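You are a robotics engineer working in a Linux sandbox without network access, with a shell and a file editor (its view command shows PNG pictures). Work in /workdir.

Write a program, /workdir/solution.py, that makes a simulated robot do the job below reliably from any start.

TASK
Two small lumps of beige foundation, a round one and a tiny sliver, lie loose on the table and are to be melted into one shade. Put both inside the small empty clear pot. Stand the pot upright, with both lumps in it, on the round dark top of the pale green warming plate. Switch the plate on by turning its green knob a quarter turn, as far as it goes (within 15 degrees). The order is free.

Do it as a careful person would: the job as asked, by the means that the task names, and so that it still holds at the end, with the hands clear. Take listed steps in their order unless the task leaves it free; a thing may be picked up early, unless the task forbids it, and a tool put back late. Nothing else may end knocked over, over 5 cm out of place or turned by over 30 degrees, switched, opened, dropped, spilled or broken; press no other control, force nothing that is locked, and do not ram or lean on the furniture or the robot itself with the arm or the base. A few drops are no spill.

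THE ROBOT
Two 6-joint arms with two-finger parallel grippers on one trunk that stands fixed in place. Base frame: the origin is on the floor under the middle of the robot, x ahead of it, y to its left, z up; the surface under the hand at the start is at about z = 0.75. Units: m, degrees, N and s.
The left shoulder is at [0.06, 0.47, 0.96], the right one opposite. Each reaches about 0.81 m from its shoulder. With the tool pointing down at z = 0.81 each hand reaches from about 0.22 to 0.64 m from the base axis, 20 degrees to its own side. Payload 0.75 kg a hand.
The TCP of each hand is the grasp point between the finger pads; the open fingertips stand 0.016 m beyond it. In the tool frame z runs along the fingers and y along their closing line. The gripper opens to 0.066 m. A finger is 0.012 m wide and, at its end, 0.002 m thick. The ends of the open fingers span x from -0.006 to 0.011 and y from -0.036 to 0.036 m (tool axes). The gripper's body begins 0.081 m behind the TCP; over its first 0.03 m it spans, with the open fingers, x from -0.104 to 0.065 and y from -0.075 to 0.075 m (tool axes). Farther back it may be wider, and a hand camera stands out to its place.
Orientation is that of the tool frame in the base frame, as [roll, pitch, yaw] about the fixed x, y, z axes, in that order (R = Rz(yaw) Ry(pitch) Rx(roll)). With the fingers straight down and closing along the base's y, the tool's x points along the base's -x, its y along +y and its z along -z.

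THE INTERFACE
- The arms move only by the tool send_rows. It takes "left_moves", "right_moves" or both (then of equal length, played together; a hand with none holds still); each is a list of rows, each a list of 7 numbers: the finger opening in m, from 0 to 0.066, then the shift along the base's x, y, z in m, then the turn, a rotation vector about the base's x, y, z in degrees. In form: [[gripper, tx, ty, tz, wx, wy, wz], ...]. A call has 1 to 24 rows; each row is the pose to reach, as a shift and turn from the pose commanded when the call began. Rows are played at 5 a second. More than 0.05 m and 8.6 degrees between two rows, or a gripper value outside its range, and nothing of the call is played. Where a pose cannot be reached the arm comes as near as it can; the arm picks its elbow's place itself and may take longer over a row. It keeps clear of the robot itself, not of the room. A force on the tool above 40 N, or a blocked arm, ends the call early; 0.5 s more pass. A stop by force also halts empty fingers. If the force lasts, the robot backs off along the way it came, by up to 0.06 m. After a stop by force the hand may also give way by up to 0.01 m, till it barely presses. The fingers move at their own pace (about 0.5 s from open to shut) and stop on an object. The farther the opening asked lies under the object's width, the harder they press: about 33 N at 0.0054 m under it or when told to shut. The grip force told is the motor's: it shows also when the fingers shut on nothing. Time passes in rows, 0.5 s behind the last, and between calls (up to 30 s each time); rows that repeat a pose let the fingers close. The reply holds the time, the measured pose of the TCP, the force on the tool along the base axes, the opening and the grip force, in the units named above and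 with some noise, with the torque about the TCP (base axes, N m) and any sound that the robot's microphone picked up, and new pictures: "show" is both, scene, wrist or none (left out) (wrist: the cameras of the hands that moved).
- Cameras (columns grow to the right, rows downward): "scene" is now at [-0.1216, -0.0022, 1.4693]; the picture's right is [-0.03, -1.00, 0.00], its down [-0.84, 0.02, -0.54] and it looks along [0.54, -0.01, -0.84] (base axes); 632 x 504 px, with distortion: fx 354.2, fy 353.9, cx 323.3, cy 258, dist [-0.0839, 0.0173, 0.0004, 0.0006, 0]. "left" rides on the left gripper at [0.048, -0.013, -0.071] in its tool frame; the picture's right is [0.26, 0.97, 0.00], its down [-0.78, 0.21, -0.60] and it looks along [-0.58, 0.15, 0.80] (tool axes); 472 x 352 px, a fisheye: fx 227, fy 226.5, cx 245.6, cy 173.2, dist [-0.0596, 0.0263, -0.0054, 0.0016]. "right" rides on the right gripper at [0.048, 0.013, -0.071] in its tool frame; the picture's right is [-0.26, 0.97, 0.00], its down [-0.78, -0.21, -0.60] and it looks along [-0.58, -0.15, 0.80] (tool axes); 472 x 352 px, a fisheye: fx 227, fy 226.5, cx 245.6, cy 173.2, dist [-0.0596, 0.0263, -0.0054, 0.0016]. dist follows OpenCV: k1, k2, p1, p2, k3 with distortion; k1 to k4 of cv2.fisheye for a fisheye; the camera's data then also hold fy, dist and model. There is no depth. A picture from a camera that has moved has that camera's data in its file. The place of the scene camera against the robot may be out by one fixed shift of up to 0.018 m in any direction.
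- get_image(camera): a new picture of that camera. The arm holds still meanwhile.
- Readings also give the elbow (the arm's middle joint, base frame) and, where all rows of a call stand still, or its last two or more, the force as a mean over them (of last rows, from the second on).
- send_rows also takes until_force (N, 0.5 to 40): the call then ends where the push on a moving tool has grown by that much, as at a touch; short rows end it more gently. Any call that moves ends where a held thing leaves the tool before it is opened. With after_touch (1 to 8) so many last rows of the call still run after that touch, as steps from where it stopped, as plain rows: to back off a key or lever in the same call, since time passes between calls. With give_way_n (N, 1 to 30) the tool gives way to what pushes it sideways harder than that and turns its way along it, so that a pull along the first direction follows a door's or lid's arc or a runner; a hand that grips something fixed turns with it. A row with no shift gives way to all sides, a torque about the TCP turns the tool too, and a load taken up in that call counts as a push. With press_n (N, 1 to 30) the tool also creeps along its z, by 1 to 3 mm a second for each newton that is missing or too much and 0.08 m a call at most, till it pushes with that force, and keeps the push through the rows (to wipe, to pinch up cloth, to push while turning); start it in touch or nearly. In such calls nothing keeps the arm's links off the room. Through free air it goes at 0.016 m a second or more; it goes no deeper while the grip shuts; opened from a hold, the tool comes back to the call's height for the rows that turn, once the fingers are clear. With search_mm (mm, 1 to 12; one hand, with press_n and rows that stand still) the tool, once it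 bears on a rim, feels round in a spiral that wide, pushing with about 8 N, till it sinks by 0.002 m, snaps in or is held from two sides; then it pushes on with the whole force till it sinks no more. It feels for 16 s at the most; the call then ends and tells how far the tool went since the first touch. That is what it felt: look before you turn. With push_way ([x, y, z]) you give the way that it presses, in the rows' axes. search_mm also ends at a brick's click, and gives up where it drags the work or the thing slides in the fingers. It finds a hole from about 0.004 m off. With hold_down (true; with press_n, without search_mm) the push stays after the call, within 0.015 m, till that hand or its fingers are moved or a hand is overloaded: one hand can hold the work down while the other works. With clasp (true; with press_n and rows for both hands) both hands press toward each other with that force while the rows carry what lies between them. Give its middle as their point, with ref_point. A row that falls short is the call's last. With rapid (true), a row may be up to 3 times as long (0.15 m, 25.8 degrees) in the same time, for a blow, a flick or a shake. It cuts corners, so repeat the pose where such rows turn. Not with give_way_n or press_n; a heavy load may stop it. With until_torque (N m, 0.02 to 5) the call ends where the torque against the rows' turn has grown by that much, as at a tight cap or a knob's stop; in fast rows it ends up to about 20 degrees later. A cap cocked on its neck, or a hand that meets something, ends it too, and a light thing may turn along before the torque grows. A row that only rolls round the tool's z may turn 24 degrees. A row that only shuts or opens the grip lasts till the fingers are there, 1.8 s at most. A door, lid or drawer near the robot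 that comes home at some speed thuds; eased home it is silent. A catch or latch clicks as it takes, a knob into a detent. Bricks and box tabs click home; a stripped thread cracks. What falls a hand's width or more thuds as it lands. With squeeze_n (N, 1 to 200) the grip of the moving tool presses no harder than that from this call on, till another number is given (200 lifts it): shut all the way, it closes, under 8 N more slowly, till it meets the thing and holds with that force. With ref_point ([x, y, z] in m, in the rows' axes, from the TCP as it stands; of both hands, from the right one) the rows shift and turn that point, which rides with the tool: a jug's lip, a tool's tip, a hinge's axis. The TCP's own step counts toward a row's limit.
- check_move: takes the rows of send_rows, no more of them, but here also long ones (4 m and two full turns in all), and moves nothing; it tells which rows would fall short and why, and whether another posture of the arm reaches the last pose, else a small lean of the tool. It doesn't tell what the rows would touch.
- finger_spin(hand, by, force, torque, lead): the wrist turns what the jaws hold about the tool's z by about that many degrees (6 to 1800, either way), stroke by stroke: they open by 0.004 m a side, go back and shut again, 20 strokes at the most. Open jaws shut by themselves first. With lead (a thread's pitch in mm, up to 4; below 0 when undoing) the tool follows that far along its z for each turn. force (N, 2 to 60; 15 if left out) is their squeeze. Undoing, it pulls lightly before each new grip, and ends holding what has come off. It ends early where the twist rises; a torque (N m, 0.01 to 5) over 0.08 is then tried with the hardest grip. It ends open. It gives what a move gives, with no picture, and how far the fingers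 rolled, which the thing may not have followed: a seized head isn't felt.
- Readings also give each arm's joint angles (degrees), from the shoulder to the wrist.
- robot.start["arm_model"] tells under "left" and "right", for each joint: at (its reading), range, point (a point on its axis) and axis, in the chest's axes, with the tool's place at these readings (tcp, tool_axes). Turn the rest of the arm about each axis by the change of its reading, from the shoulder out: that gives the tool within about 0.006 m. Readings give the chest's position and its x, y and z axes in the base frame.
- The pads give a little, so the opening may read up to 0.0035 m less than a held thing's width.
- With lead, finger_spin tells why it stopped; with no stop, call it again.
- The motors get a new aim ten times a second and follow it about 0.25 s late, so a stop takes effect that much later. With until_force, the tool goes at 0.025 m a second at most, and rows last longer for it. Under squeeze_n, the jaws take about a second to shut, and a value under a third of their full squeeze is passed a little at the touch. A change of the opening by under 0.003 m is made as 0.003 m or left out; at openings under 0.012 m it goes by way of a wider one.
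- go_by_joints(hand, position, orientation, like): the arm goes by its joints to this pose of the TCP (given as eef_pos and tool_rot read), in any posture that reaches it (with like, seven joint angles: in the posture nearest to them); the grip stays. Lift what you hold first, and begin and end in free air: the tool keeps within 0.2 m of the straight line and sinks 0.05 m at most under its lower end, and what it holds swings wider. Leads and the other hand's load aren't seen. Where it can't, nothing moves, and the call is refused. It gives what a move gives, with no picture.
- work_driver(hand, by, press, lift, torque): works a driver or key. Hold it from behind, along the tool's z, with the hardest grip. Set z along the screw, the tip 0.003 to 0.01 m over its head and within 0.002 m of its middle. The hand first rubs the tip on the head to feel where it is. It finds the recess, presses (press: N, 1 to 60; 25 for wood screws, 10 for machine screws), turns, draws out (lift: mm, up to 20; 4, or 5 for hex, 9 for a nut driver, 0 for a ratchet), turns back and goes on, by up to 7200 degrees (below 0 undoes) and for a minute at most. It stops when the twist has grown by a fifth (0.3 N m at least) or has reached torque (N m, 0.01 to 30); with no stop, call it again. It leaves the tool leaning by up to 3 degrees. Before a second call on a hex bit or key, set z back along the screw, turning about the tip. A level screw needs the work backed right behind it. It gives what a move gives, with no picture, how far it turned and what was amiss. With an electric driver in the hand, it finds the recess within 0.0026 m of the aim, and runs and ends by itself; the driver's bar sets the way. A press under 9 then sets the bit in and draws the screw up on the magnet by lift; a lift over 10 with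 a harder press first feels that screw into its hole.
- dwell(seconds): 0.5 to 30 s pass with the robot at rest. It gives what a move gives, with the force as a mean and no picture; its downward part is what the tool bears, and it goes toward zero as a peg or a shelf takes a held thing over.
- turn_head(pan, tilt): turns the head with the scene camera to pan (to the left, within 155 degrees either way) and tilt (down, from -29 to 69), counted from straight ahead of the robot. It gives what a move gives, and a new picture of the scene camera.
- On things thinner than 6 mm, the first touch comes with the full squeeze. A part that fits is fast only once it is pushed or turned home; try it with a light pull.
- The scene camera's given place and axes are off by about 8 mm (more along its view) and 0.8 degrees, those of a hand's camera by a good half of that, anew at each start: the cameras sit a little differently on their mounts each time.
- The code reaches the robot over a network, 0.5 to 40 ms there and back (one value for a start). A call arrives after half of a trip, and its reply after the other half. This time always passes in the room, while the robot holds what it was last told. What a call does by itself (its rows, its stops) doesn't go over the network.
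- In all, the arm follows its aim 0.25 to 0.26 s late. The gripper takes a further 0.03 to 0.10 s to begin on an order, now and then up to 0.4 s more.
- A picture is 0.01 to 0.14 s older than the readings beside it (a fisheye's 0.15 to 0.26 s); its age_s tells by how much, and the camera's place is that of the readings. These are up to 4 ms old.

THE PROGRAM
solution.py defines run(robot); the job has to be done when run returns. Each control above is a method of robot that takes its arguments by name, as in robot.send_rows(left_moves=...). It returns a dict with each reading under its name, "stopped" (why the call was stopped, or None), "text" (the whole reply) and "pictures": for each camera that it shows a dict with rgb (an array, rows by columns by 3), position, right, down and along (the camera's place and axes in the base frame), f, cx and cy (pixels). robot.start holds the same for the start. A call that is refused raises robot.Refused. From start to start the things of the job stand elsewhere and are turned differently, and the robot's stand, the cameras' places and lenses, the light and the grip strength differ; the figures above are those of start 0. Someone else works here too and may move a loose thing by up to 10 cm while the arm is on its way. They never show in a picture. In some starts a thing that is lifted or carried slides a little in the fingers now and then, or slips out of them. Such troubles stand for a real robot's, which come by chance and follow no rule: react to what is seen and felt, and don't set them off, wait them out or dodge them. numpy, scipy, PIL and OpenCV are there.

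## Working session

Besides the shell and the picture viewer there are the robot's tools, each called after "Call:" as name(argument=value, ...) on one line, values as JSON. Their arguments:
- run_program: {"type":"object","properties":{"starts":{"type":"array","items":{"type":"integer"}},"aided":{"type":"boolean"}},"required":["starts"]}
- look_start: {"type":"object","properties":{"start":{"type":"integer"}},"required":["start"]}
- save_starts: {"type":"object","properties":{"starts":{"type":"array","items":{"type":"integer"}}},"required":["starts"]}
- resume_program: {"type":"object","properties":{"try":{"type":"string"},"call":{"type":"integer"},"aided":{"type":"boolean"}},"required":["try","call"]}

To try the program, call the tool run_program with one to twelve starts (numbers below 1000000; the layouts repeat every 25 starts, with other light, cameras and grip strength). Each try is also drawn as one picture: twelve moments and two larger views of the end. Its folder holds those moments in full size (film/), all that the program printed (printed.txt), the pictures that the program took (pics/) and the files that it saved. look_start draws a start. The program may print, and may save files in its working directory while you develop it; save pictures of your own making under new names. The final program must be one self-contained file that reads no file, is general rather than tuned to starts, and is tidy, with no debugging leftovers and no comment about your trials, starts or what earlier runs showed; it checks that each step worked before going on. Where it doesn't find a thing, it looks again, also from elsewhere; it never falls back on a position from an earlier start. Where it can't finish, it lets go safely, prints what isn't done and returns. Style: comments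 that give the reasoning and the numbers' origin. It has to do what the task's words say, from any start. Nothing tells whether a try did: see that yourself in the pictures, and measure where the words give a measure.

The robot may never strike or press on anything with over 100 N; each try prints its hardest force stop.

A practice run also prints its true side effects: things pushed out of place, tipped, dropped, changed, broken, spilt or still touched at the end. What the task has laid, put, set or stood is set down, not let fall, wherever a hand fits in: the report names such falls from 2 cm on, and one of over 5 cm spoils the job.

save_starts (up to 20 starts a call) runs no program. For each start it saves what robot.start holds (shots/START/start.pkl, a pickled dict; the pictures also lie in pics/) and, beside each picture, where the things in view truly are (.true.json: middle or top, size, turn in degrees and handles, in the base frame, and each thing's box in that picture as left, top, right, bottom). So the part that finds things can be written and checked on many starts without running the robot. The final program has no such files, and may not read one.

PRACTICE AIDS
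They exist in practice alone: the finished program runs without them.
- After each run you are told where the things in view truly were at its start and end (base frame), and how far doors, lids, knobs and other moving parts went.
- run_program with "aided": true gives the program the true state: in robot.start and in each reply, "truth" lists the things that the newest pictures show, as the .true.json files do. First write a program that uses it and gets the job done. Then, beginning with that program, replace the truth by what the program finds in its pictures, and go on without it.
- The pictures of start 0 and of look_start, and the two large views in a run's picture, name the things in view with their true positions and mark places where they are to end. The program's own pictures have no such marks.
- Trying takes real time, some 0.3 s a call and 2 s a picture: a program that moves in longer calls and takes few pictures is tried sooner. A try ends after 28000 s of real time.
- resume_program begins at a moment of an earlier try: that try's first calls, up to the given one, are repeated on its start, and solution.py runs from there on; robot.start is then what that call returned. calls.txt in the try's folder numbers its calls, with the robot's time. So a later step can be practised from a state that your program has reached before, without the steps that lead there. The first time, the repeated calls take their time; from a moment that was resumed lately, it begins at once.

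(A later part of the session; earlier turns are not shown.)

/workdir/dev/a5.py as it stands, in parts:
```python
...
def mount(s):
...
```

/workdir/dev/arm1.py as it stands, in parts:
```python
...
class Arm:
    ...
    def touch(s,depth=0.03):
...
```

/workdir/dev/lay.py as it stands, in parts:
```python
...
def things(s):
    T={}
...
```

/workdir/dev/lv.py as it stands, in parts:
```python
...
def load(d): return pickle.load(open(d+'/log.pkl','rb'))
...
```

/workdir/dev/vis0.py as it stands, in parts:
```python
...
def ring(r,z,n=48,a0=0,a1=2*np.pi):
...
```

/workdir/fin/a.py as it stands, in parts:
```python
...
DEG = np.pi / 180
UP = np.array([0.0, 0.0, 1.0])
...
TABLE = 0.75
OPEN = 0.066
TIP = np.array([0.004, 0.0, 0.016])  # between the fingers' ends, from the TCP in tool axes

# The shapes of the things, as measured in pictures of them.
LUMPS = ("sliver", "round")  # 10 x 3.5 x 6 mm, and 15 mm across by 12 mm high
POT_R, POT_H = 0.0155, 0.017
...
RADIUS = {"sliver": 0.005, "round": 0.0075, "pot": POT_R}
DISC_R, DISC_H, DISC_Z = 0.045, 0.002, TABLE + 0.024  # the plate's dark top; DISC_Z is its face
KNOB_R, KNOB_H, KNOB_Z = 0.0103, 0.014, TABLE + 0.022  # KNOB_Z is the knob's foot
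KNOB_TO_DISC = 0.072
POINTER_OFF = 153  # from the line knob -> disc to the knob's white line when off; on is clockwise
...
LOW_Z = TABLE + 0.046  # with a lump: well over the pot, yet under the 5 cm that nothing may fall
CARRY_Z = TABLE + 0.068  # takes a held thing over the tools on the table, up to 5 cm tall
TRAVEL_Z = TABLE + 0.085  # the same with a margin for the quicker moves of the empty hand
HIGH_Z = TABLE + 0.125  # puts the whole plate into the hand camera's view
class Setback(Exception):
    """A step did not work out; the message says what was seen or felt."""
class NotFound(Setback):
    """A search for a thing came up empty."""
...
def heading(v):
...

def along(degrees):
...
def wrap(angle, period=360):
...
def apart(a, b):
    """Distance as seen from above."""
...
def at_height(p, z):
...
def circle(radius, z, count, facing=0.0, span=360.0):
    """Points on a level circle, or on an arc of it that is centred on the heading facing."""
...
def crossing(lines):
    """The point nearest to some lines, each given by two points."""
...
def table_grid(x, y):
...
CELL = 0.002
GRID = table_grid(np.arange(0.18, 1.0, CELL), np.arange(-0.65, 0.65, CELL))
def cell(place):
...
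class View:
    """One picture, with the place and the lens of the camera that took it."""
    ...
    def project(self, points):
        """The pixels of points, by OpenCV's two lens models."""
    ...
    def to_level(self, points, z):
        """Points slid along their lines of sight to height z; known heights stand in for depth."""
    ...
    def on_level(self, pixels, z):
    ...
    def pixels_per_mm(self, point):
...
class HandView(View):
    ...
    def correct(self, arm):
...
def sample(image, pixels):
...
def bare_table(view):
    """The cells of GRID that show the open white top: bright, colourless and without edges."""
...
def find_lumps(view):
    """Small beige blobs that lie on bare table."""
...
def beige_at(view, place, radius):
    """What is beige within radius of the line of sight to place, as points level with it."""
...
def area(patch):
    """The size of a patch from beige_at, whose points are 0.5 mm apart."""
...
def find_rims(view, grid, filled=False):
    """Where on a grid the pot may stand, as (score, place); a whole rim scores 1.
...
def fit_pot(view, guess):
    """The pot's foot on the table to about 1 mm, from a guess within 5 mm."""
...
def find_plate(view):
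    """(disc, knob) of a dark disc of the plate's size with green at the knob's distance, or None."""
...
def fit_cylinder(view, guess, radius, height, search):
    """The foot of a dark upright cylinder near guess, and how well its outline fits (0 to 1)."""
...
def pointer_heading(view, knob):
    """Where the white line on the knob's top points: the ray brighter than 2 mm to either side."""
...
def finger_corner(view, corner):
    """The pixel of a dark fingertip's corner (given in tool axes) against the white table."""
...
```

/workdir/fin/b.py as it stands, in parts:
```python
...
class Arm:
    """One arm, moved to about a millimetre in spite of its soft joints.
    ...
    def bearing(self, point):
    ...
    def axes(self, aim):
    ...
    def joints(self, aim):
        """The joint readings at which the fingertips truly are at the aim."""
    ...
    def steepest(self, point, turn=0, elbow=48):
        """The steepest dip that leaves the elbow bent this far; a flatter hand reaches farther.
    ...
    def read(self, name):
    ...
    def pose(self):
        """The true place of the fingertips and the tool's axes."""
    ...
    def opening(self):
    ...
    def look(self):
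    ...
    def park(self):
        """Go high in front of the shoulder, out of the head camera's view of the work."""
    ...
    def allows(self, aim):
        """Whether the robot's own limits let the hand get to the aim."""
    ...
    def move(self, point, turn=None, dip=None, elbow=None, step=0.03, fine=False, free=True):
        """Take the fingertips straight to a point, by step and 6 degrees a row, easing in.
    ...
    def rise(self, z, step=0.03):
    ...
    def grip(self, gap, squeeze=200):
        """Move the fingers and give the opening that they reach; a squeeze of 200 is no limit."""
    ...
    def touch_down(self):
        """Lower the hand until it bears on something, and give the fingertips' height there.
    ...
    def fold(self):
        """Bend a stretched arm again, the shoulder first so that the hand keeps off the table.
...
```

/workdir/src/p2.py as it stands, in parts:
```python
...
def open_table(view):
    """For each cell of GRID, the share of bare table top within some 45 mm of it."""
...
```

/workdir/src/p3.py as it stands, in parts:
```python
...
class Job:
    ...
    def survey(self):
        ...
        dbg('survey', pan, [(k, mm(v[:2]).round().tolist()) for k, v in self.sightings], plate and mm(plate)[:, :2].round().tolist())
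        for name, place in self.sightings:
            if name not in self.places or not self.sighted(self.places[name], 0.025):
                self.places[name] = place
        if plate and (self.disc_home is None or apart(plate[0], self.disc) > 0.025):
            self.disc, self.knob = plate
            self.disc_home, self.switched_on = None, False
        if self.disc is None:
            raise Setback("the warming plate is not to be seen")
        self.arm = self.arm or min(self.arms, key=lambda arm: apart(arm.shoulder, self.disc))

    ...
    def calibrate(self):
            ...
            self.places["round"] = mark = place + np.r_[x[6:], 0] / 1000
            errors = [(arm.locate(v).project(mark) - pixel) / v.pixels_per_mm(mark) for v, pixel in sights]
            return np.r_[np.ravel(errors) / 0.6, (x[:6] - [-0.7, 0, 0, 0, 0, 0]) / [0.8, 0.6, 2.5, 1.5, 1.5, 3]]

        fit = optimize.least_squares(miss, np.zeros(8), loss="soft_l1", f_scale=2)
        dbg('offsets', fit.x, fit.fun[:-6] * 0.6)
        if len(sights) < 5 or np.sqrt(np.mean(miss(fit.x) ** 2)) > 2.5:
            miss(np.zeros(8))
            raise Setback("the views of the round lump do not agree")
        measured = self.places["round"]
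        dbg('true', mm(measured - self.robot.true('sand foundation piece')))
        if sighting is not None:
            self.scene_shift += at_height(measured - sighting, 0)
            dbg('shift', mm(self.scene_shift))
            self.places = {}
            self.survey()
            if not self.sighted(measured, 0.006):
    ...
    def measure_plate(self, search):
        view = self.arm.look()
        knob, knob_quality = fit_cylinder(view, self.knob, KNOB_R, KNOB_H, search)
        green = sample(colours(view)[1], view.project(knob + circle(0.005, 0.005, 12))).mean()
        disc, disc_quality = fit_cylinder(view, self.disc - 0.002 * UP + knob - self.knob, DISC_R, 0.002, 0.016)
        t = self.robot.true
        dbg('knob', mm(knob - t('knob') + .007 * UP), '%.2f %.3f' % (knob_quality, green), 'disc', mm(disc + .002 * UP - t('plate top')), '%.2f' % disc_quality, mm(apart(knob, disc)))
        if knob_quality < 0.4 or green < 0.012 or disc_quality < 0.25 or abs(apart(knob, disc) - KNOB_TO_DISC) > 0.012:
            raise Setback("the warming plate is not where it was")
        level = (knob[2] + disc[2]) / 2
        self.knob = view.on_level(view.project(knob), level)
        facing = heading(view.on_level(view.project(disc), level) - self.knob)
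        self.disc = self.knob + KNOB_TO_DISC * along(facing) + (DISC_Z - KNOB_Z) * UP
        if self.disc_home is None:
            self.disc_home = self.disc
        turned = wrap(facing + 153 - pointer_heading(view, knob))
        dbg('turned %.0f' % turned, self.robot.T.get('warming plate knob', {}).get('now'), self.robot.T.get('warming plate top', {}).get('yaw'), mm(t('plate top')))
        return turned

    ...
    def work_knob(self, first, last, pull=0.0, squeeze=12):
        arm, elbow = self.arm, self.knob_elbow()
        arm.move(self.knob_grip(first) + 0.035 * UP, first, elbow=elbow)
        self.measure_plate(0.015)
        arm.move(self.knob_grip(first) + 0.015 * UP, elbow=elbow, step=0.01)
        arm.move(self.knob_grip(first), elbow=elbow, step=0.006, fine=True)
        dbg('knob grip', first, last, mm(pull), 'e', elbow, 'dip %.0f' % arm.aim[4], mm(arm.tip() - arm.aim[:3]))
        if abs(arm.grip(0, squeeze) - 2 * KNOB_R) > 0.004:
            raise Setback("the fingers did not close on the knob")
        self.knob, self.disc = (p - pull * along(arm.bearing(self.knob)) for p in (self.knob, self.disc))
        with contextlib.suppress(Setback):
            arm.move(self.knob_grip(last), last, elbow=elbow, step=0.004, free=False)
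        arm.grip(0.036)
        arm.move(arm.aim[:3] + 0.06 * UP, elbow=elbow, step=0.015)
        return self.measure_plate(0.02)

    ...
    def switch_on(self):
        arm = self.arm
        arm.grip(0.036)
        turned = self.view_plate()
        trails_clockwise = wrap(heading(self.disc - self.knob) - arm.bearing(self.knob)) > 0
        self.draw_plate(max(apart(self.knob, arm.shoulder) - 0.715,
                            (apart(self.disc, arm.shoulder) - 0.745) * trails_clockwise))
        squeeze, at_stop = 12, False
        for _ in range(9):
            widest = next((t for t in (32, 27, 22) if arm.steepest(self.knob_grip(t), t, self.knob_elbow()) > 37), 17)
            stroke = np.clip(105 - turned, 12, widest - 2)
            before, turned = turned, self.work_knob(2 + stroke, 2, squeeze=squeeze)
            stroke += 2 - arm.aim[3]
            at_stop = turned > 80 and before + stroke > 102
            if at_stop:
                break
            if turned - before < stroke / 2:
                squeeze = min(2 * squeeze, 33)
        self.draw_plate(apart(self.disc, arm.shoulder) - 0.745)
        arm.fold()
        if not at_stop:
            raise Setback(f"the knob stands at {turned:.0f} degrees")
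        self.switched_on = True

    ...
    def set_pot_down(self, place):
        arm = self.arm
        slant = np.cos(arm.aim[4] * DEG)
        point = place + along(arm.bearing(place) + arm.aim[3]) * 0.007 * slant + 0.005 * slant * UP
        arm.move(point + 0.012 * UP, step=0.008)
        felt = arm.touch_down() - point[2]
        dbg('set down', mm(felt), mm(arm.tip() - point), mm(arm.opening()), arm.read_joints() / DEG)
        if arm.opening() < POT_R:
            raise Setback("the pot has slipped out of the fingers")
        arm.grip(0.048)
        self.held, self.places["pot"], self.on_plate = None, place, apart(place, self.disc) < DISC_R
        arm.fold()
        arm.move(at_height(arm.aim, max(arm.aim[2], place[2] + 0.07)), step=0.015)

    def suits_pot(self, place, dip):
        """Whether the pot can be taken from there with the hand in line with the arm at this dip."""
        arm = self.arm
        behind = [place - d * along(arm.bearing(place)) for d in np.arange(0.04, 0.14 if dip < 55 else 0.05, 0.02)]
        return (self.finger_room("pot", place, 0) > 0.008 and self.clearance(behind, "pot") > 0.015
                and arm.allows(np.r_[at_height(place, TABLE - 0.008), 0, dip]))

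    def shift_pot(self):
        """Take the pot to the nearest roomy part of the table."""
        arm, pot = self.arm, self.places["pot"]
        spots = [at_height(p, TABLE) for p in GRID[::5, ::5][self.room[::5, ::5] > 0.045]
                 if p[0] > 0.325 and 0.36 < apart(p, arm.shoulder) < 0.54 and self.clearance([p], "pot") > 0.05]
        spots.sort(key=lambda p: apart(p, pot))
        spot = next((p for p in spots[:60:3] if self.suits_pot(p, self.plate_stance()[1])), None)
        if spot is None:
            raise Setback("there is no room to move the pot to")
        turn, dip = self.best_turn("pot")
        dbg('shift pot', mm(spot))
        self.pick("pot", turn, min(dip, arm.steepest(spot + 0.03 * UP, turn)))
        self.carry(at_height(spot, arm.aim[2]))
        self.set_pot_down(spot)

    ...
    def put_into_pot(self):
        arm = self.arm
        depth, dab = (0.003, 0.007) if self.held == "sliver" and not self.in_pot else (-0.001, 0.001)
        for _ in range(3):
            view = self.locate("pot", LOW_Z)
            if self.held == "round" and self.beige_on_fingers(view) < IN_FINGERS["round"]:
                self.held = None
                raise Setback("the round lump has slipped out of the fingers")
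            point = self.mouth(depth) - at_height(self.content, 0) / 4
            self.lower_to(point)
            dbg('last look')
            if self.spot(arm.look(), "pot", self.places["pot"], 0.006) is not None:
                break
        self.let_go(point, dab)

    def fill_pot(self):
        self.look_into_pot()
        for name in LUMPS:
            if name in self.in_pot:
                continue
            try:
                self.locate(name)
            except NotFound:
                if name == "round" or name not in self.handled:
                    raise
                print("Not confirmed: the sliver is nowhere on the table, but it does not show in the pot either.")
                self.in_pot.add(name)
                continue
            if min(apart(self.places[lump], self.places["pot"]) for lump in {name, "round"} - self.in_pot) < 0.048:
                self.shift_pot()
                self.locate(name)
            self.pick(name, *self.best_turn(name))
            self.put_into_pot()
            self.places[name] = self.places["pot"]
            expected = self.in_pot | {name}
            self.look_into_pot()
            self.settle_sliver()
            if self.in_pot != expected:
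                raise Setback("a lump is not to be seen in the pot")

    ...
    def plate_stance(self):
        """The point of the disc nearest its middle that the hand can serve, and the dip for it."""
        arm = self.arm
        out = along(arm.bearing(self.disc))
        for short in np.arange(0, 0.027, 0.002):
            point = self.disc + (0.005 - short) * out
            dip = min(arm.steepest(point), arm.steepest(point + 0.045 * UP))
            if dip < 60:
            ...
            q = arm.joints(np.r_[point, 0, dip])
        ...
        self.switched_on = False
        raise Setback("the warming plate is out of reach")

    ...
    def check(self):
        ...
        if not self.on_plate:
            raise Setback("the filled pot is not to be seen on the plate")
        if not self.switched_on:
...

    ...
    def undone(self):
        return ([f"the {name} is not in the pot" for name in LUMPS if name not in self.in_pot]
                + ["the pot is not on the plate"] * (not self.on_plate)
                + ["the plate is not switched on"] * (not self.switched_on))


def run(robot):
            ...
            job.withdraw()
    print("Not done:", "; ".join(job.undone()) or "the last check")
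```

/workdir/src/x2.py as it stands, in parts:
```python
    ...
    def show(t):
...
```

```bash
cd /workdir; cat > fin/c.py <<'E'


# --------------------------------------------------------------------------------------- job

class Job:
    """What is known of the table, how far the job has got, and its steps."""

    # A held lump shows at least this much between the fingers: about half of its smallest side.
    IN_FINGERS = {"sliver": 8, "round": 60}

    def __init__(self, robot):
        self.robot = robot
        self.arms = [Arm(robot, side) for side in ("left", "right")]
        self.arm = None
        self.scene_shift = np.zeros(3)  # true less given place of the head camera
        self.sightings = []  # (name, place) by the head camera, the likeliest first
        self.room = None  # for each cell of GRID, the distance to clutter or the table's edge
        self.places = {}  # where the lumps and the pot were last seen
        self.sliver_heading = 0.0
        self.disc = self.knob = self.disc_home = None
        self.content = np.zeros(3)  # the middle of what is in the pot, from the pot's foot
        self.held = None
        self.handled, self.in_pot = set(), set()
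        self.calibrated = self.switched_on = self.on_plate = False

    def attempt(self):
        """Do whatever is still to be done."""
        self.withdraw()
        self.survey()
        if not self.calibrated:
            self.calibrate()
        if not self.switched_on:
            self.switch_on()
        if not self.on_plate:
            self.fill_pot()
            self.put_pot_on_plate()
        self.check()

    def undone(self):
        return ([f"the {name} lump is not in the pot" for name in LUMPS if name not in self.in_pot]
                + ["the pot is not on the plate"] * (not self.on_plate)
                + ["the plate is not switched on"] * (not self.switched_on))

    # Finding things.

    def survey(self):
        """Look over the table with the head camera: ahead, and aside if something is missing."""
        for arm in [self.arm] if self.arm else self.arms:
            arm.park()
        wanted = set(LUMPS) - self.in_pot if self.in_pot else {*LUMPS, "pot"}
        self.sightings, plate = [], None
        for pan in (0, 22, -22):
            view = View(self.robot.turn_head(pan=pan, tilt=50)["pictures"]["scene"])
            view.place += self.scene_shift
            bare = bare_table(view)
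            self.sightings += self.candidates(view, bare)
            if pan == 0:
                self.map_room(bare)
            plate = plate or find_plate(view)
            if plate and wanted <= {name for name, _ in self.sightings}:
                break
        # The hand camera's finer places stand, unless the head camera, which may be 25 mm out,
        # shows that a thing has moved.
        for name, place in self.sightings:
            if name not in self.places or not self.sighted(self.places[name], 0.025):
                self.places[name] = place
        if plate and (self.disc_home is None or apart(plate[0], self.disc) > 0.025):
            self.disc, self.knob = plate
            self.disc_home, self.switched_on = None, False
        if self.disc is None:
            raise NotFound("the warming plate is not to be seen")
        self.arm = self.arm or min(self.arms, key=lambda arm: apart(arm.shoulder, self.disc))

    def candidates(self, view, bare):
        """What may be a lump or the pot. Look-alikes sit in the clutter, so open table counts."""
        openness = ndimage.uniform_filter(bare * 1.0, 45)  # the bare share of a 9 cm square
        # Both kinds are ranked by their margin over the score that clutter and grain reach.
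        ranked = [(lump.clear * openness[cell(lump.place)] - 0.45, self.identify(lump), lump.place)
                  for lump in find_lumps(view)]
        ranked += [(score * min(openness[cell(place)] / 0.6, 1) - 0.42, "pot", place)
                   for score, place in find_rims(view, GRID)]
        ranked.sort(key=lambda candidate: -candidate[0])
        return [(name, place) for margin, name, place in ranked if margin > 0]

    def map_room(self, bare):
        """Map the free table. The job's own things, with 16 mm of shade and blur, count as free."""
        for name, place in self.sightings:
            radius = POT_R if self.in_pot else RADIUS[name]  # a filled pot is sighted as its lump
            bare = bare | (np.linalg.norm((GRID - place)[..., :2], axis=-1) < radius + 0.016)
        self.room = CELL * ndimage.distance_transform_edt(ndimage.binary_closing(bare, iterations=2))

    def sighted(self, place, within):
        return any(apart(place, seen) < within for _, seen in self.sightings)

    def identify(self, lump):
        """Which lump this is. A sliver that was pinched and lost may be large, but stays narrow."""
        flattened = "sliver" in self.handled - self.in_pot and lump.size[0] < 0.013
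        return "sliver" if flattened else lump.kind

    def in_reach(self, place):
        """Whether the hand, pointing steeply down, gets there and stays clear of the trunk."""
        return place[0] > 0.22 and 0.25 < apart(place, self.arm.shoulder) < 0.7

    def free_spots(self, room):
        """Places in reach, 1 cm apart, that have this much room."""
        return list(filter(self.in_reach, GRID[::5, ::5][self.room[::5, ::5] >= room]))

    def go_above(self, place, z, turn=0, beyond=0.0):
        """Stand over a place, or a little beyond it, where the fingers hide less of it."""
        arm = self.arm
        point = at_height(place, z) + beyond * along(arm.bearing(place) + turn)
        if arm.aim[2] < z - 0.02:
            arm.rise(z)
        arm.move(point, turn, arm.steepest(point, turn))

    def spot(self, view, name, near, within=0.15):
        """A thing's place in a hand camera's view, or None. Someone may have moved it by 10 cm."""
        if name == "pot":
            span = np.arange(-within - 0.02, within + 0.02, 0.001)
            filled = "round" in self.handled and self.held is None
            for score, place in find_rims(view, table_grid(near[0] + span, near[1] + span), filled):
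                # Right where it is expected a part of the rim will do: the fingers hide the rest.
                off = apart(place, near)
                if off < within and score > (0.25 if off < 0.008 else 0.42):
                    return fit_pot(view, place)
            return None
        lumps = [lump for lump in find_lumps(view)
                 if self.identify(lump) == name and apart(lump.place, near) < within
                 and not (self.in_pot and apart(lump.place, self.places["pot"]) < POT_R)]
        if not lumps:
            return None
        lump = max(lumps, key=lambda lump: lump.clear - 3 * apart(lump.place, near))
        if name == "sliver":
            # Its long axis, less the smear of its 6 mm height along the line of sight.
            outline = view.on_level(lump.pixels, lump.place[2])[:, :2]
            sight = view.place - lump.place
            smear = 0.006 * sight[:2] / sight[2]
            spread = np.cov(outline.T) - np.outer(smear, smear) / 12
            self.sliver_heading = heading(np.linalg.eigh(spread)[1][:, 1])
        return lump.place

    def locate(self, name, z=TRAVEL_Z):
        """Stand over a thing and measure its place; if it is not there, search the table for it.

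        The search goes to the head camera's other sightings, then round the last known place
        (or the middle of the free table) in rings whose views overlap. With a lump in the hand
        it keeps to the inner ring.
        """
        home = self.places.get(name)
        if home is None:
            home = max(self.free_spots(0), key=lambda p: self.room[cell(p)])
        rings = [p for p in home + np.vstack([circle(0.08, 0, 5), circle(0.17, 0, 9)])
                 if self.room[cell(p)] > 0.015]
        others = [place for _, place in sorted(self.sightings, key=lambda s: s[0] != name)[:4]]
        for place in filter(self.in_reach, [home] + (rings[:5] if self.held else others + rings)):
            for _ in range(3):  # a place counts once it is measured from right above
                height = z if apart(place, home) < 0.03 else max(z, CARRY_Z)
                self.go_above(place, height, beyond=0.015)
                view = self.arm.look()
                expected, place = place, self.spot(view, name, place)
                if place is None or not self.in_reach(place):
                    break
                if apart(place, expected) < 0.012:
                    self.places[name] = place
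                    return view
        raise NotFound(f"nowhere to be found: {name}")

    # Calibration.

    def calibrate(self):
        """Bring the hand camera, the arm and the head camera to agree on the round lump."""
        sighting = next((place for name, place in self.sightings if name == "round"), None)
        self.locate("round", HIGH_Z)
        self.calibrate_camera(self.places["round"])
        measured = self.calibrate_joints(self.places["round"])
        if sighting is not None:
            self.scene_shift += at_height(measured - sighting, 0)
            self.places = {}
            self.survey()
            if not self.sighted(measured, 0.006):
                self.scene_shift[:] = 0
                raise Setback("the round lump has moved during the calibration")
        self.places["round"], self.calibrated = measured, True

    def calibrate_camera(self, place):
        """Shift the hand camera on its mount until it shows the open fingertips where they are.

        They need plain table behind them, so the hand turns until the fit is good to 2.5 pixels
        and within three times the stated error of the mount.
        """
        arm = self.arm
        half = arm.grip(OPEN) / 2
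        corners = np.array([[0.009, side * half, TIP[2]] for side in (-1, 1)])  # next the camera

        def miss(shift, view, seen):
            arm.camera_shift = shift / 1000
            return (view.correct(arm).project(view.tcp + corners @ view.tool.T) - seen).ravel()

        for turn in (-40, -80, 0, 40, 80):
            self.go_above(place, TRAVEL_Z, turn * np.sign(arm.shoulder[1]))
            view = arm.look()
            seen = [finger_corner(view, corner) for corner in corners]
            fit = optimize.least_squares(miss, np.zeros(3), args=(view, seen))
            good = np.abs(fit.fun).max() < 2.5 and np.linalg.norm(fit.x) < 15
            arm.camera_shift = fit.x / 1000 if good else np.zeros(3)
            if good:
                return
        print("The fingertips do not show clearly; the hand camera's given place is used.")

    def calibrate_joints(self, place):
        """Fit the joint offsets to seven views of the round lump, and give the lump's place."""
        arm, sights = self.arm, []

        def stance(turn, dip, distance):
            dip = min(dip, arm.steepest(place + distance * UP, turn))
            return np.r_[place - distance * arm.axes(np.r_[place, turn, dip])[:, 2], turn, dip]

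        arm.grip(0.04)
        for turn, dip, distance in ((-70, 90, 0.06), (-60, 62, 0.1), (0, 62, 0.1), (60, 62, 0.1),
                                    (70, 90, 0.06), (0, 90, 0.12), (0, 90, 0.03)):
            aim = stance(turn, dip, distance)
            if arm.joints(aim)[2] < 44 * DEG:  # too near full stretch
                aim = stance(turn / 2, dip, distance)
            arm.move(aim[:3], *aim[3:])
            view = arm.look()
            sights += [(view, lump.pixels.mean(0)) for lump in find_lumps(view)
                       if lump.kind == "round" and apart(lump.place, place) < 0.035][:1]

        # The unknowns: five offsets (the waist's acts alike on camera and fingers and does no
        # harm), the height, and the lump's shift, in degrees and mm. A view is good to 0.6 mm.
        # The prior puts most of the stated 2 to 6 degrees into the small joints of the wrist.
        def miss(x):
            arm.offsets, arm.lift = np.r_[0, x[:5]] * DEG, x[5] / 1000
            lump = place + np.r_[x[6:], 0] / 1000
            errors = [(view.correct(arm).project(lump) - pixel) / view.pixels_per_mm(lump)
                      for view, pixel in sights]
            prior = (x[:6] - [-0.7, 0, 0, 0, 0, 0]) / [0.8, 0.6, 2.5, 1.5, 1.5, 3]
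            return np.r_[np.ravel(errors) / 0.6, prior]

        x = optimize.least_squares(miss, np.zeros(8), loss="soft_l1", f_scale=2).x
        if len(sights) < 5 or np.sqrt(np.mean(miss(x) ** 2)) > 2.5:
            arm.offsets, arm.lift = np.zeros(6), 0.0
            raise Setback("the views of the round lump do not agree")
        return place + np.r_[x[6:], 0] / 1000

    # The plate and its knob.

    def switch_on(self):
        """Turn the knob, stroke by stroke, until it shows a quarter turn and goes no farther."""
        arm = self.arm
        arm.grip(0.036)  # 8 mm to spare on either side of the knob
        turned = self.view_plate()
        # The hand can work a knob up to 0.715 m from the shoulder and serve a disc up to
        # 0.745 m. A pulled plate swings round behind its knob. Where that would turn the knob
        # back, the disc is drawn in before the strokes; otherwise after them.
        swings_back = wrap(heading(self.disc - self.knob) - arm.bearing(self.knob)) > 0
        self.draw_plate(max(apart(self.knob, arm.shoulder) - 0.715,
                            (apart(self.disc, arm.shoulder) - 0.745) * swings_back))
        squeeze, at_stop = 12, False
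        for _ in range(9):
            # A turned hand reaches less far, and the gripper's body needs a dip of 38 degrees to
            # clear the table. Aiming 15 degrees past the stop covers the give of joints and pads.
            widest = next((turn for turn in (32, 27, 22)
                           if arm.steepest(self.knob_grip(turn), turn, self.knob_elbow()) > 37), 17)
            first = 2 + np.clip(105 - turned, 12, widest - 2)
            before, turned = turned, self.work_knob(first, 2, squeeze)
            stroke = first - arm.aim[3]
            at_stop = turned > 80 and before + stroke > 102
            if at_stop:
                break
            if turned - before < stroke / 2:  # the knob slips in the fingers
                squeeze = min(2 * squeeze, 33)
        self.draw_plate(apart(self.disc, arm.shoulder) - 0.745)
        arm.fold()
        if not at_stop:
            raise Setback(f"the knob stands at {turned:.0f} degrees")
        self.switched_on = True

    def view_plate(self):
        """Measure the plate from above, aslant so that the knob shows its side as well."""
        arm = self.arm
        point = at_height(self.knob, HIGH_Z) - 0.03 * along(arm.bearing(self.knob))
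        if arm.aim[2] < HIGH_Z - 0.01:
            arm.rise(HIGH_Z)
        arm.move(point, 0, min(arm.steepest(point, 0, self.knob_elbow()), 70))
        return self.measure_plate(0.035)

    def measure_plate(self, search):
        """Find knob and disc within search of their last places; give how far the knob is on."""
        view = self.arm.look()
        knob, quality = fit_cylinder(view, self.knob, KNOB_R, KNOB_H, search)
        green = sample(view.green, view.project(knob + circle(0.005, 0.005, 12))).mean()
        if quality < 0.4 or green < 0.012:  # the knob gives some 0.65 and 0.04
            raise Setback("the knob is not where it was")
        disc = self.fit_disc(view, self.disc + knob - self.knob, 0.016)
        if abs(apart(knob, disc) - KNOB_TO_DISC) > 0.012:
            raise Setback("the disc is not beside the knob")
        # Both stand on the housing, so the mean of their fitted heights is the better depth.
        level = (knob[2] + disc[2]) / 2
        self.knob = view.to_level(knob, level)
        facing = heading(view.to_level(disc, level) - self.knob)
        self.disc = self.knob + KNOB_TO_DISC * along(facing) + DISC_H * UP
        if self.disc_home is None:
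            self.disc_home = self.disc
        return wrap(facing + POINTER_OFF - pointer_heading(view, knob))

    @staticmethod
    def fit_disc(view, face, search):
        foot, quality = fit_cylinder(view, face - DISC_H * UP, DISC_R, DISC_H, search)
        if quality < 0.25:  # some 0.55 in the open; fingers and pot may hide half of its edge
            raise Setback("the warming plate is not where it was")
        return foot

    def knob_elbow(self):
        """The elbow's bend for work at the knob: the usual one, or 32 to 38 degrees far out.

        Under 30 the arm no longer follows rows, and the shoulder's range ends at a lean of 81.
        """
        arm = self.arm
        if arm.steepest(self.knob_grip(32), 32) > 65:
            return 48
        point = self.knob_grip(2)
        for elbow in (32, 34, 36):
            if arm.joints(np.r_[point, 2, arm.steepest(point, 2, elbow)])[1] < 80 * DEG:
                return elbow
        return 38

    def knob_grip(self, turn):
        """Where the fingertips go to have the knob's axis in the pads, 4 mm over the housing."""
        dip = self.arm.steepest(self.knob, turn, 34)
        return self.grasp_point(self.knob + 0.004 * UP, turn, dip, 0.007)

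    def work_knob(self, first, last, squeeze, pull=0.0):
        """Grip the knob at one turn of the hand, take it to another, let go and read it."""
        arm, elbow = self.arm, self.knob_elbow()
        arm.move(self.knob_grip(first) + 0.035 * UP, first, elbow=elbow)
        self.measure_plate(0.015)  # from the very posture of the grip, whose errors then cancel
        arm.move(self.knob_grip(first) + 0.015 * UP, elbow=elbow, step=0.01)
        arm.move(self.knob_grip(first), elbow=elbow, step=0.006, fine=True)
        if abs(arm.grip(0, squeeze) - 2 * KNOB_R) > 0.004:
            raise Setback("the fingers did not close on the knob")
        shift = pull * along(arm.bearing(self.knob))
        self.knob, self.disc = self.knob - shift, self.disc - shift
        with contextlib.suppress(Setback):  # a stop by force only ends this stroke
            arm.move(self.knob_grip(last), last, elbow=elbow, step=0.004, free=False)
        arm.grip(0.036)
        arm.move(arm.aim[:3] + 0.06 * UP, elbow=elbow, step=0.015)
        return self.measure_plate(0.02)

    def draw_plate(self, distance):
        """Slide a plate that is out of reach nearer, but well within 5 cm of where it stood."""
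        distance = min(distance, 0.041 - apart(self.disc, self.disc_home))
        if distance > 0.008:
            self.work_knob(6, 6, 25, distance)

    # Picking up and setting down.

    def grasp_point(self, place, turn, dip, overlap):
        """Where the fingertips go to close on what stands at place, their lower edge level with it.

        Slanted fingers have to reach past it, by up to overlap, and their ends are 10 mm wide.
        """
        ahead = along(self.arm.bearing(place) + turn)
        return place + np.cos(dip * DEG) * (overlap * ahead + 0.005 * UP)

    def clearance(self, points, name):
        """How far these points on the table are from everything but the named thing."""
        others = set(self.places) - self.in_pot - {name}
        return min([self.room[cell(p)] for p in points]
                   + [apart(p, self.places[o]) - RADIUS[o] for p in points for o in others])

    def finger_room(self, name, place, turn):
        finger = along(self.arm.bearing(place) + turn + 90) * (RADIUS[name] + 0.016)
        return self.clearance([place - finger, place + finger], name)

    def best_stance(self, name):
        """The turn and dip for picking a thing up: little turn, and room for the fingers.

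        The sliver is taken end to end: it is soft and clings, and its ends touch the pads least.
        """
        arm, place = self.arm, at_height(self.places[name], TABLE)

        def cost(turn):
            askew = abs(wrap(arm.bearing(place) + turn + 90 - self.sliver_heading, 180))
            cramped = 1000 * max(0.022 - self.finger_room(name, place, turn), 0)
            return 0.2 * abs(turn) + askew * (name == "sliver") + 4 * cramped

        for turn in sorted(range(-90, 91, 10), key=cost):
            dip = arm.steepest(place + 0.03 * UP, turn)
            if dip > 45 and arm.allows(np.r_[place - 0.01 * UP, turn, dip]):
                return turn, dip
        raise Setback(f"out of reach: {name}")

    def pick(self, name, turn, dip):
        """Pick a thing up, its place taken from a last look and the table's height from touch."""
        arm, place = self.arm, self.places[name]

        def over(height):
            overlap = 0.007 if name == "pot" else 0.004
            return self.grasp_point(at_height(place, TABLE + height), turn, dip, overlap)

        arm.grip(2 * RADIUS[name] + 0.018)
        arm.move(at_height(over(0), max(arm.aim[2], TRAVEL_Z)), turn, dip)
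        arm.move(over(0.035))
        place = self.spot(arm.look(), name, place, 0.012)
        if place is None:
            raise Setback(f"no longer in its place: {name}")
        arm.move(over(0.022), step=0.01, fine=True)
        arm.move(over(0.005), step=0.008)
        table = arm.touch_down() - over(0)[2]
        if table > 0.009:
            raise Setback(f"a finger came down on something while picking up: {name}")
        if dip > 70:  # the posture of the fine work at the pot, for which the height is kept
            arm.lift, arm.aim[2], table = arm.lift - table, arm.aim[2] - table, 0

        if name == "pot":
            gap, squeeze = 0, 12
        else:
            patch = beige_at(arm.look(), place, RADIUS[name] + 0.007)
            if area(patch) < 10:
                raise Setback(f"the {name} lump is not between the fingers")
            place, width = patch.mean(0), 4 * np.std(patch @ arm.pose()[1][:, 1])
            # The harder a lump is pinched, the flatter it gets and the more it clings. The sliver
            # yields even to the least squeeze, so it is held by a set bite of 3.5 mm.
            gap, squeeze = ((0.7 * width, 1.5) if name == "round"
                            else (np.clip(width - 0.0035, 0.003, 0.007), 200))
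        arm.move(over(table + (0.0006 if name == "sliver" else 0.0012)), fine=True)
        self.places[name], self.held = place, name
        self.handled.add(name)
        arm.grip(gap, squeeze)

        if name == "pot":
            arm.move(over(table + 0.03), step=0.01)
            came_up = arm.opening() > POT_R
        else:
            arm.rise(LOW_Z, step=0.01)
            view = arm.look()
            # A finger can hide the sliver; then it tells enough that it has left the table.
            came_up = (self.beige_on_fingers(view) > self.IN_FINGERS[name]
                       or (name == "sliver" and area(beige_at(view, place, 0.007)) < 10))
        if not came_up:
            self.held = None
            raise Setback(f"did not come up with the fingers: {name}")

    def beige_on_fingers(self, view, radius=0.007):
        """The beige area within radius of a fingertip, at the finger that has more of it."""
        tip, tool = self.arm.pose()
        inset = radius - 0.009  # the circles reach 9 mm up the fingers and 9 mm into the gap
        half = max(self.arm.opening() / 2 + inset, 0)
        patches = [beige_at(view, tip + tool @ [0, side * half, inset], radius) for side in (-1, 1)]
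        if self.held == "sliver" and "round" in self.places and "round" not in self.in_pot:
            lump = self.places["round"]  # it may show on the table behind the fingers
            patches = [p[apart(view.to_level(p, lump[2]).T, lump) > 0.014] for p in patches]
        return max(map(area, patches))

    def carry(self, point):
        """Move a held thing, as low as what lies on the way allows."""
        arm = self.arm
        if min(self.room[cell(p)] for p in np.linspace(arm.aim[:3], point, 30)) < 0.02:
            arm.rise(CARRY_Z, step=0.015)
            arm.move(at_height(point, CARRY_Z), step=0.02)
        arm.move(point, step=0.02)

    def set_pot_down(self, place):
        """Lower the pot until it is felt to stand, and only then let go."""
        arm = self.arm
        arm.move(self.grasp_point(place + 0.012 * UP, *arm.aim[3:], 0.007), step=0.008)
        arm.touch_down()
        if arm.opening() < POT_R:
            raise Setback("the pot has slipped out of the fingers")
        arm.grip(0.048)
        self.held, self.places["pot"] = None, place
        self.on_plate = apart(place, self.disc) < DISC_R
        arm.fold()
        arm.rise(place[2] + 0.07, step=0.015)

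    def suits_pot(self, place, dip):
        """Whether the pot can be taken from there with the hand in line with the arm at this dip."""
        arm = self.arm
        low = 0.14 if dip < 55 else 0.05  # how far back the gripper is near the table
        behind = [place - d * along(arm.bearing(place)) for d in np.arange(0.04, low, 0.02)]
        return (self.finger_room("pot", place, 0) > 0.008 and self.clearance(behind, "pot") > 0.015
                and arm.allows(np.r_[at_height(place, TABLE - 0.008), 0, dip]))

    def shift_pot(self):
        """Take the pot to the nearest roomy spot that both a steep and a flat hand reach well."""
        arm, flat = self.arm, self.plate_stance()[1]
        spots = [p for p in self.free_spots(0.05) if self.clearance([p], "pot") > 0.05
                 and p[0] > 0.325 and 0.36 < apart(p, arm.shoulder) < 0.54]
        spots.sort(key=lambda p: apart(p, self.places["pot"]))
        spot = next((p for p in spots[:60:3] if self.suits_pot(p, flat)), None)
        if spot is None:
            raise Setback("there is no room to move the pot to")
        turn, dip = self.best_stance("pot")
        self.pick("pot", turn, min(dip, arm.steepest(spot + 0.03 * UP, turn)))
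        self.carry(at_height(spot, arm.aim[2]))
        self.set_pot_down(spot)

    # The lumps into the pot.

    def fill_pot(self):
        self.look_into_pot()
        for name in LUMPS:
            if name in self.in_pot:
                continue
            try:
                self.locate(name)
            except NotFound:
                if name == "round" or name not in self.handled:
                    raise
                # It can lie hidden under the round lump, so the rest of the job is still done.
                print("Not confirmed: the sliver has left the table but does not show in the pot.")
                self.in_pot.add(name)
                continue
            # An open finger ends 16 mm from a lump's middle and thickens toward the pot's height.
            if any(apart(self.places[lump], self.places["pot"]) < 0.048
                   for lump in {name, "round"} - self.in_pot):
                self.shift_pot()
                self.locate(name)
            self.pick(name, *self.best_stance(name))
            self.put_into_pot()
            self.places[name] = self.places["pot"]
            expected = self.in_pot | {name}
            self.look_into_pot()
            self.settle_sliver()
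            if self.in_pot != expected:
                raise Setback("a lump is not to be seen in the pot")

    def side_turn(self, place):
        """The widest turn at which the hand still points steeply down over a place."""
        point = at_height(place, LOW_Z)
        return next((turn for turn in (70, 55, 40) if self.arm.steepest(point, turn) > 65), 25)

    def look_into_pot(self):
        """Find the pot and see what is in it.

        One view cannot tell a lump inside the clear wall from one behind it. So lines of sight
        from three sides are crossed, each taken from the pot as that same picture shows it.
        """
        views = [self.locate("pot")]
        pot = self.places["pot"]
        if self.handled & set(LUMPS):
            for side in (-1, 1):
                self.go_above(pot, LOW_Z, side * self.side_turn(pot))
                views.append(self.arm.look())
            self.go_above(pot, TRAVEL_Z)
        lines, within, beside = [], 0, 0
        for view in views:
            foot = fit_pot(view, pot)
            patch, wider = (beige_at(view, foot + POT_H / 2 * UP, r) for r in (0.017, 0.027))
            within, beside = max(within, area(patch)), max(beside, area(wider) - area(patch))
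            if area(patch) > 3:  # the wall takes most of the colour of what is seen through it
                lines.append((view.place - foot, patch.mean(0) - foot))
        self.content = crossing(lines) if len(lines) > 1 else np.zeros(3)
        if len(lines) < 2 or np.hypot(*self.content[:2]) > POT_R:
            self.in_pot, self.content = set(), np.zeros(3)
        elif within > 150 and "round" in self.handled:
            # The round lump shows about 200 and the sliver 45. The one hides the other, which
            # has stayed in as long as nothing beige shows beside the pot.
            self.in_pot = {"round"} | (self.in_pot if beside < 6 else set())
        else:
            self.in_pot = {"sliver"}

    def mouth(self, depth):
        """Where the fingertips are this deep in the middle of the pot's mouth."""
        middle = self.places["pot"] + (POT_H - depth) * UP
        return self.grasp_point(middle, *self.arm.aim[3:], 0.004)

    def lower_to(self, point):
        """Line up 12 mm over the pot's rim, then go straight down."""
        self.arm.move(at_height(point, TABLE + POT_H + 0.012), step=0.01, fine=True)
        self.arm.move(point, step=0.005, fine=True)

    def put_into_pot(self):
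        # The fingers thicken upward. With the sliver they can open 3 mm deep in the empty pot;
        # with the round lump, or over it, only just above the rim.
        depth, dab = (0.003, 0.007) if self.held == "sliver" and not self.in_pot else (-0.001, 0.001)
        for _ in range(3):
            view = self.locate("pot", LOW_Z)
            if self.held == "round" and self.beige_on_fingers(view) < self.IN_FINGERS["round"]:
                self.held = None
                raise Setback("the round lump has slipped out of the fingers")
            point = self.mouth(depth) - at_height(self.content, 0) / 4  # toward the free side
            self.lower_to(point)
            if self.spot(self.arm.look(), "pot", self.places["pot"], 0.006) is not None:
                break  # the pot is still there; if not, it is looked for again
        self.let_go(point, dab)

    def let_go(self, point, dab):
        """Open at a point. A lump that clings is pinched off the pad and dabbed down, till it stays."""
        arm = self.arm
        pinch = 0.003 if self.held == "sliver" else arm.gap
        wide = max(arm.opening() + 0.0055, 0.0125)  # free of the lump, yet within the pot's mouth
        for tries in range(10):
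            arm.grip(wide)
            if not self.clings(point):
                self.held = None
                return
            arm.grip(wide)
            self.lower_to(point)
            arm.grip(pinch - 0.0002 * tries)
            arm.move(point - dab * UP, step=0.004, free=False)
            arm.move(point, step=0.004, fine=True)
        raise Setback(f"the {self.held} lump clings to the fingers")

    def clings(self, point):
        """Lift the opened hand from a point and see whether the lump has come along."""
        arm, turn = self.arm, self.arm.aim[3]
        arm.rise(TABLE + POT_H + 0.012, step=0.01)
        self.go_above(point, LOW_Z, turn, beyond=0.008)
        if self.beige_on_fingers(arm.look()) > self.IN_FINGERS[self.held]:
            return True
        # Only wide open do both pads face the camera. Even a speck of beige counts then, if it
        # is still at the fingers when the hand has turned against the background.
        arm.grip(0.055)
        if self.beige_on_fingers(arm.look(), 0.011) < 2:
            return False
        self.go_above(point, LOW_Z, turn - np.copysign(self.side_turn(point), turn), beyond=0.008)
        still_there = self.beige_on_fingers(arm.look(), 0.011) >= 2
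        self.go_above(point, LOW_Z, turn)
        return still_there

    def settle_sliver(self):
        """Push down a sliver that hangs within 4 mm of the rim, where it could be knocked out."""
        arm = self.arm
        for _ in range(3):
            if self.in_pot != {"sliver"} or self.content[2] < POT_H - 0.004:
                return
            pot, side = self.places["pot"], heading(self.content)
            widest = self.side_turn(pot)
            # The shut fingers are a blade, which reaches the wall when it lies along the radius.
            self.go_above(pot, LOW_Z, np.clip(wrap(side - arm.bearing(pot), 180), -widest, widest))
            arm.grip(0.002)
            self.held = "sliver"
            self.lower_to(self.mouth(0.006) + 0.004 * along(side))
            self.lower_to(self.mouth(0.003))
            self.let_go(self.mouth(0.003), 0.007)
            self.look_into_pot()

    # The pot onto the plate.

    def plate_stance(self):
        """The point of the disc nearest its middle that the hand can serve, and the dip for it."""
        arm = self.arm
        out = along(arm.bearing(self.disc))
        for short in np.arange(0, DISC_R - POT_R - 0.0025, 0.002):  # the pot stays wholly on it
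            point = self.disc + (0.005 - short) * out
            dip = min(arm.steepest(point), arm.steepest(point + 0.045 * UP))
            if dip < 60:  # far out the arm stretches, with the same limits as at the knob
                dip = np.clip(arm.steepest(point, 0, 32), 38, 60)
            q = arm.joints(np.r_[point, 0, dip])
            if q[1] < 80.5 * DEG and q[2] > 30 * DEG:
                return self.disc - short * out, dip
        self.switched_on = False  # switch_on is what draws the plate nearer
        raise Setback("the warming plate is out of reach")

    def pot_dip(self):
        """The pot stays upright because the hand keeps this one dip from table to plate."""
        return min(self.plate_stance()[1], self.arm.steepest(self.places["pot"] + 0.06 * UP))

    def put_pot_on_plate(self):
        arm = self.arm
        if not self.suits_pot(self.places["pot"], self.pot_dip()):
            self.shift_pot()
            self.locate("pot")
        self.pick("pot", 0, self.pot_dip())
        place = self.plate_stance()[0]
        arm.rise(CARRY_Z, step=0.015)
        arm.move(place + 0.045 * UP, step=0.015)
        if apart(self.fit_disc(arm.look(), self.disc, 0.012), self.disc) > 0.012:
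            raise Setback("the warming plate has moved")
        self.set_pot_down(place)

    def check(self):
        """See that the filled pot stands on the disc and the knob is on, then clear the hand."""
        arm = self.arm
        arm.grip(0.048)
        turned = self.view_plate()
        patch = beige_at(arm.look(), at_height(self.places["pot"], self.disc[2] + POT_H / 2), 0.02)
        arm.fold()
        self.switched_on = turned > 80  # 75 is allowed, and the pointer is read to some 4 degrees
        self.on_plate = area(patch) > 60 and apart(patch.mean(0), self.disc) < DISC_R - POT_R
        if not self.on_plate:
            raise Setback("the filled pot is not to be seen on the plate")
        if not self.switched_on:
            raise Setback(f"the knob stands at {turned:.0f} degrees")
        arm.park()

    # After a setback.

    def withdraw(self):
        """Put down what is held, open the hand and take it up out of the way."""
        arm = self.arm
        if arm is None:
            return
        if self.held:
            self.put_back()
        self.held = None
        arm.grip(max(arm.gap, 0.04))
        arm.fold()
        arm.rise(HIGH_Z)

    def put_back(self):
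        """Set the held thing down where it was picked up."""
        arm, place = self.arm, at_height(self.places[self.held], TABLE)
        if self.held == "pot" and arm.opening() < POT_R:
            # It is lost: the search starts below the hand, and the sliver may have jumped out.
            self.places["pot"] = at_height(arm.tip(), TABLE)
            self.on_plate = apart(arm.tip(), self.disc) < DISC_R
            if not self.on_plate:
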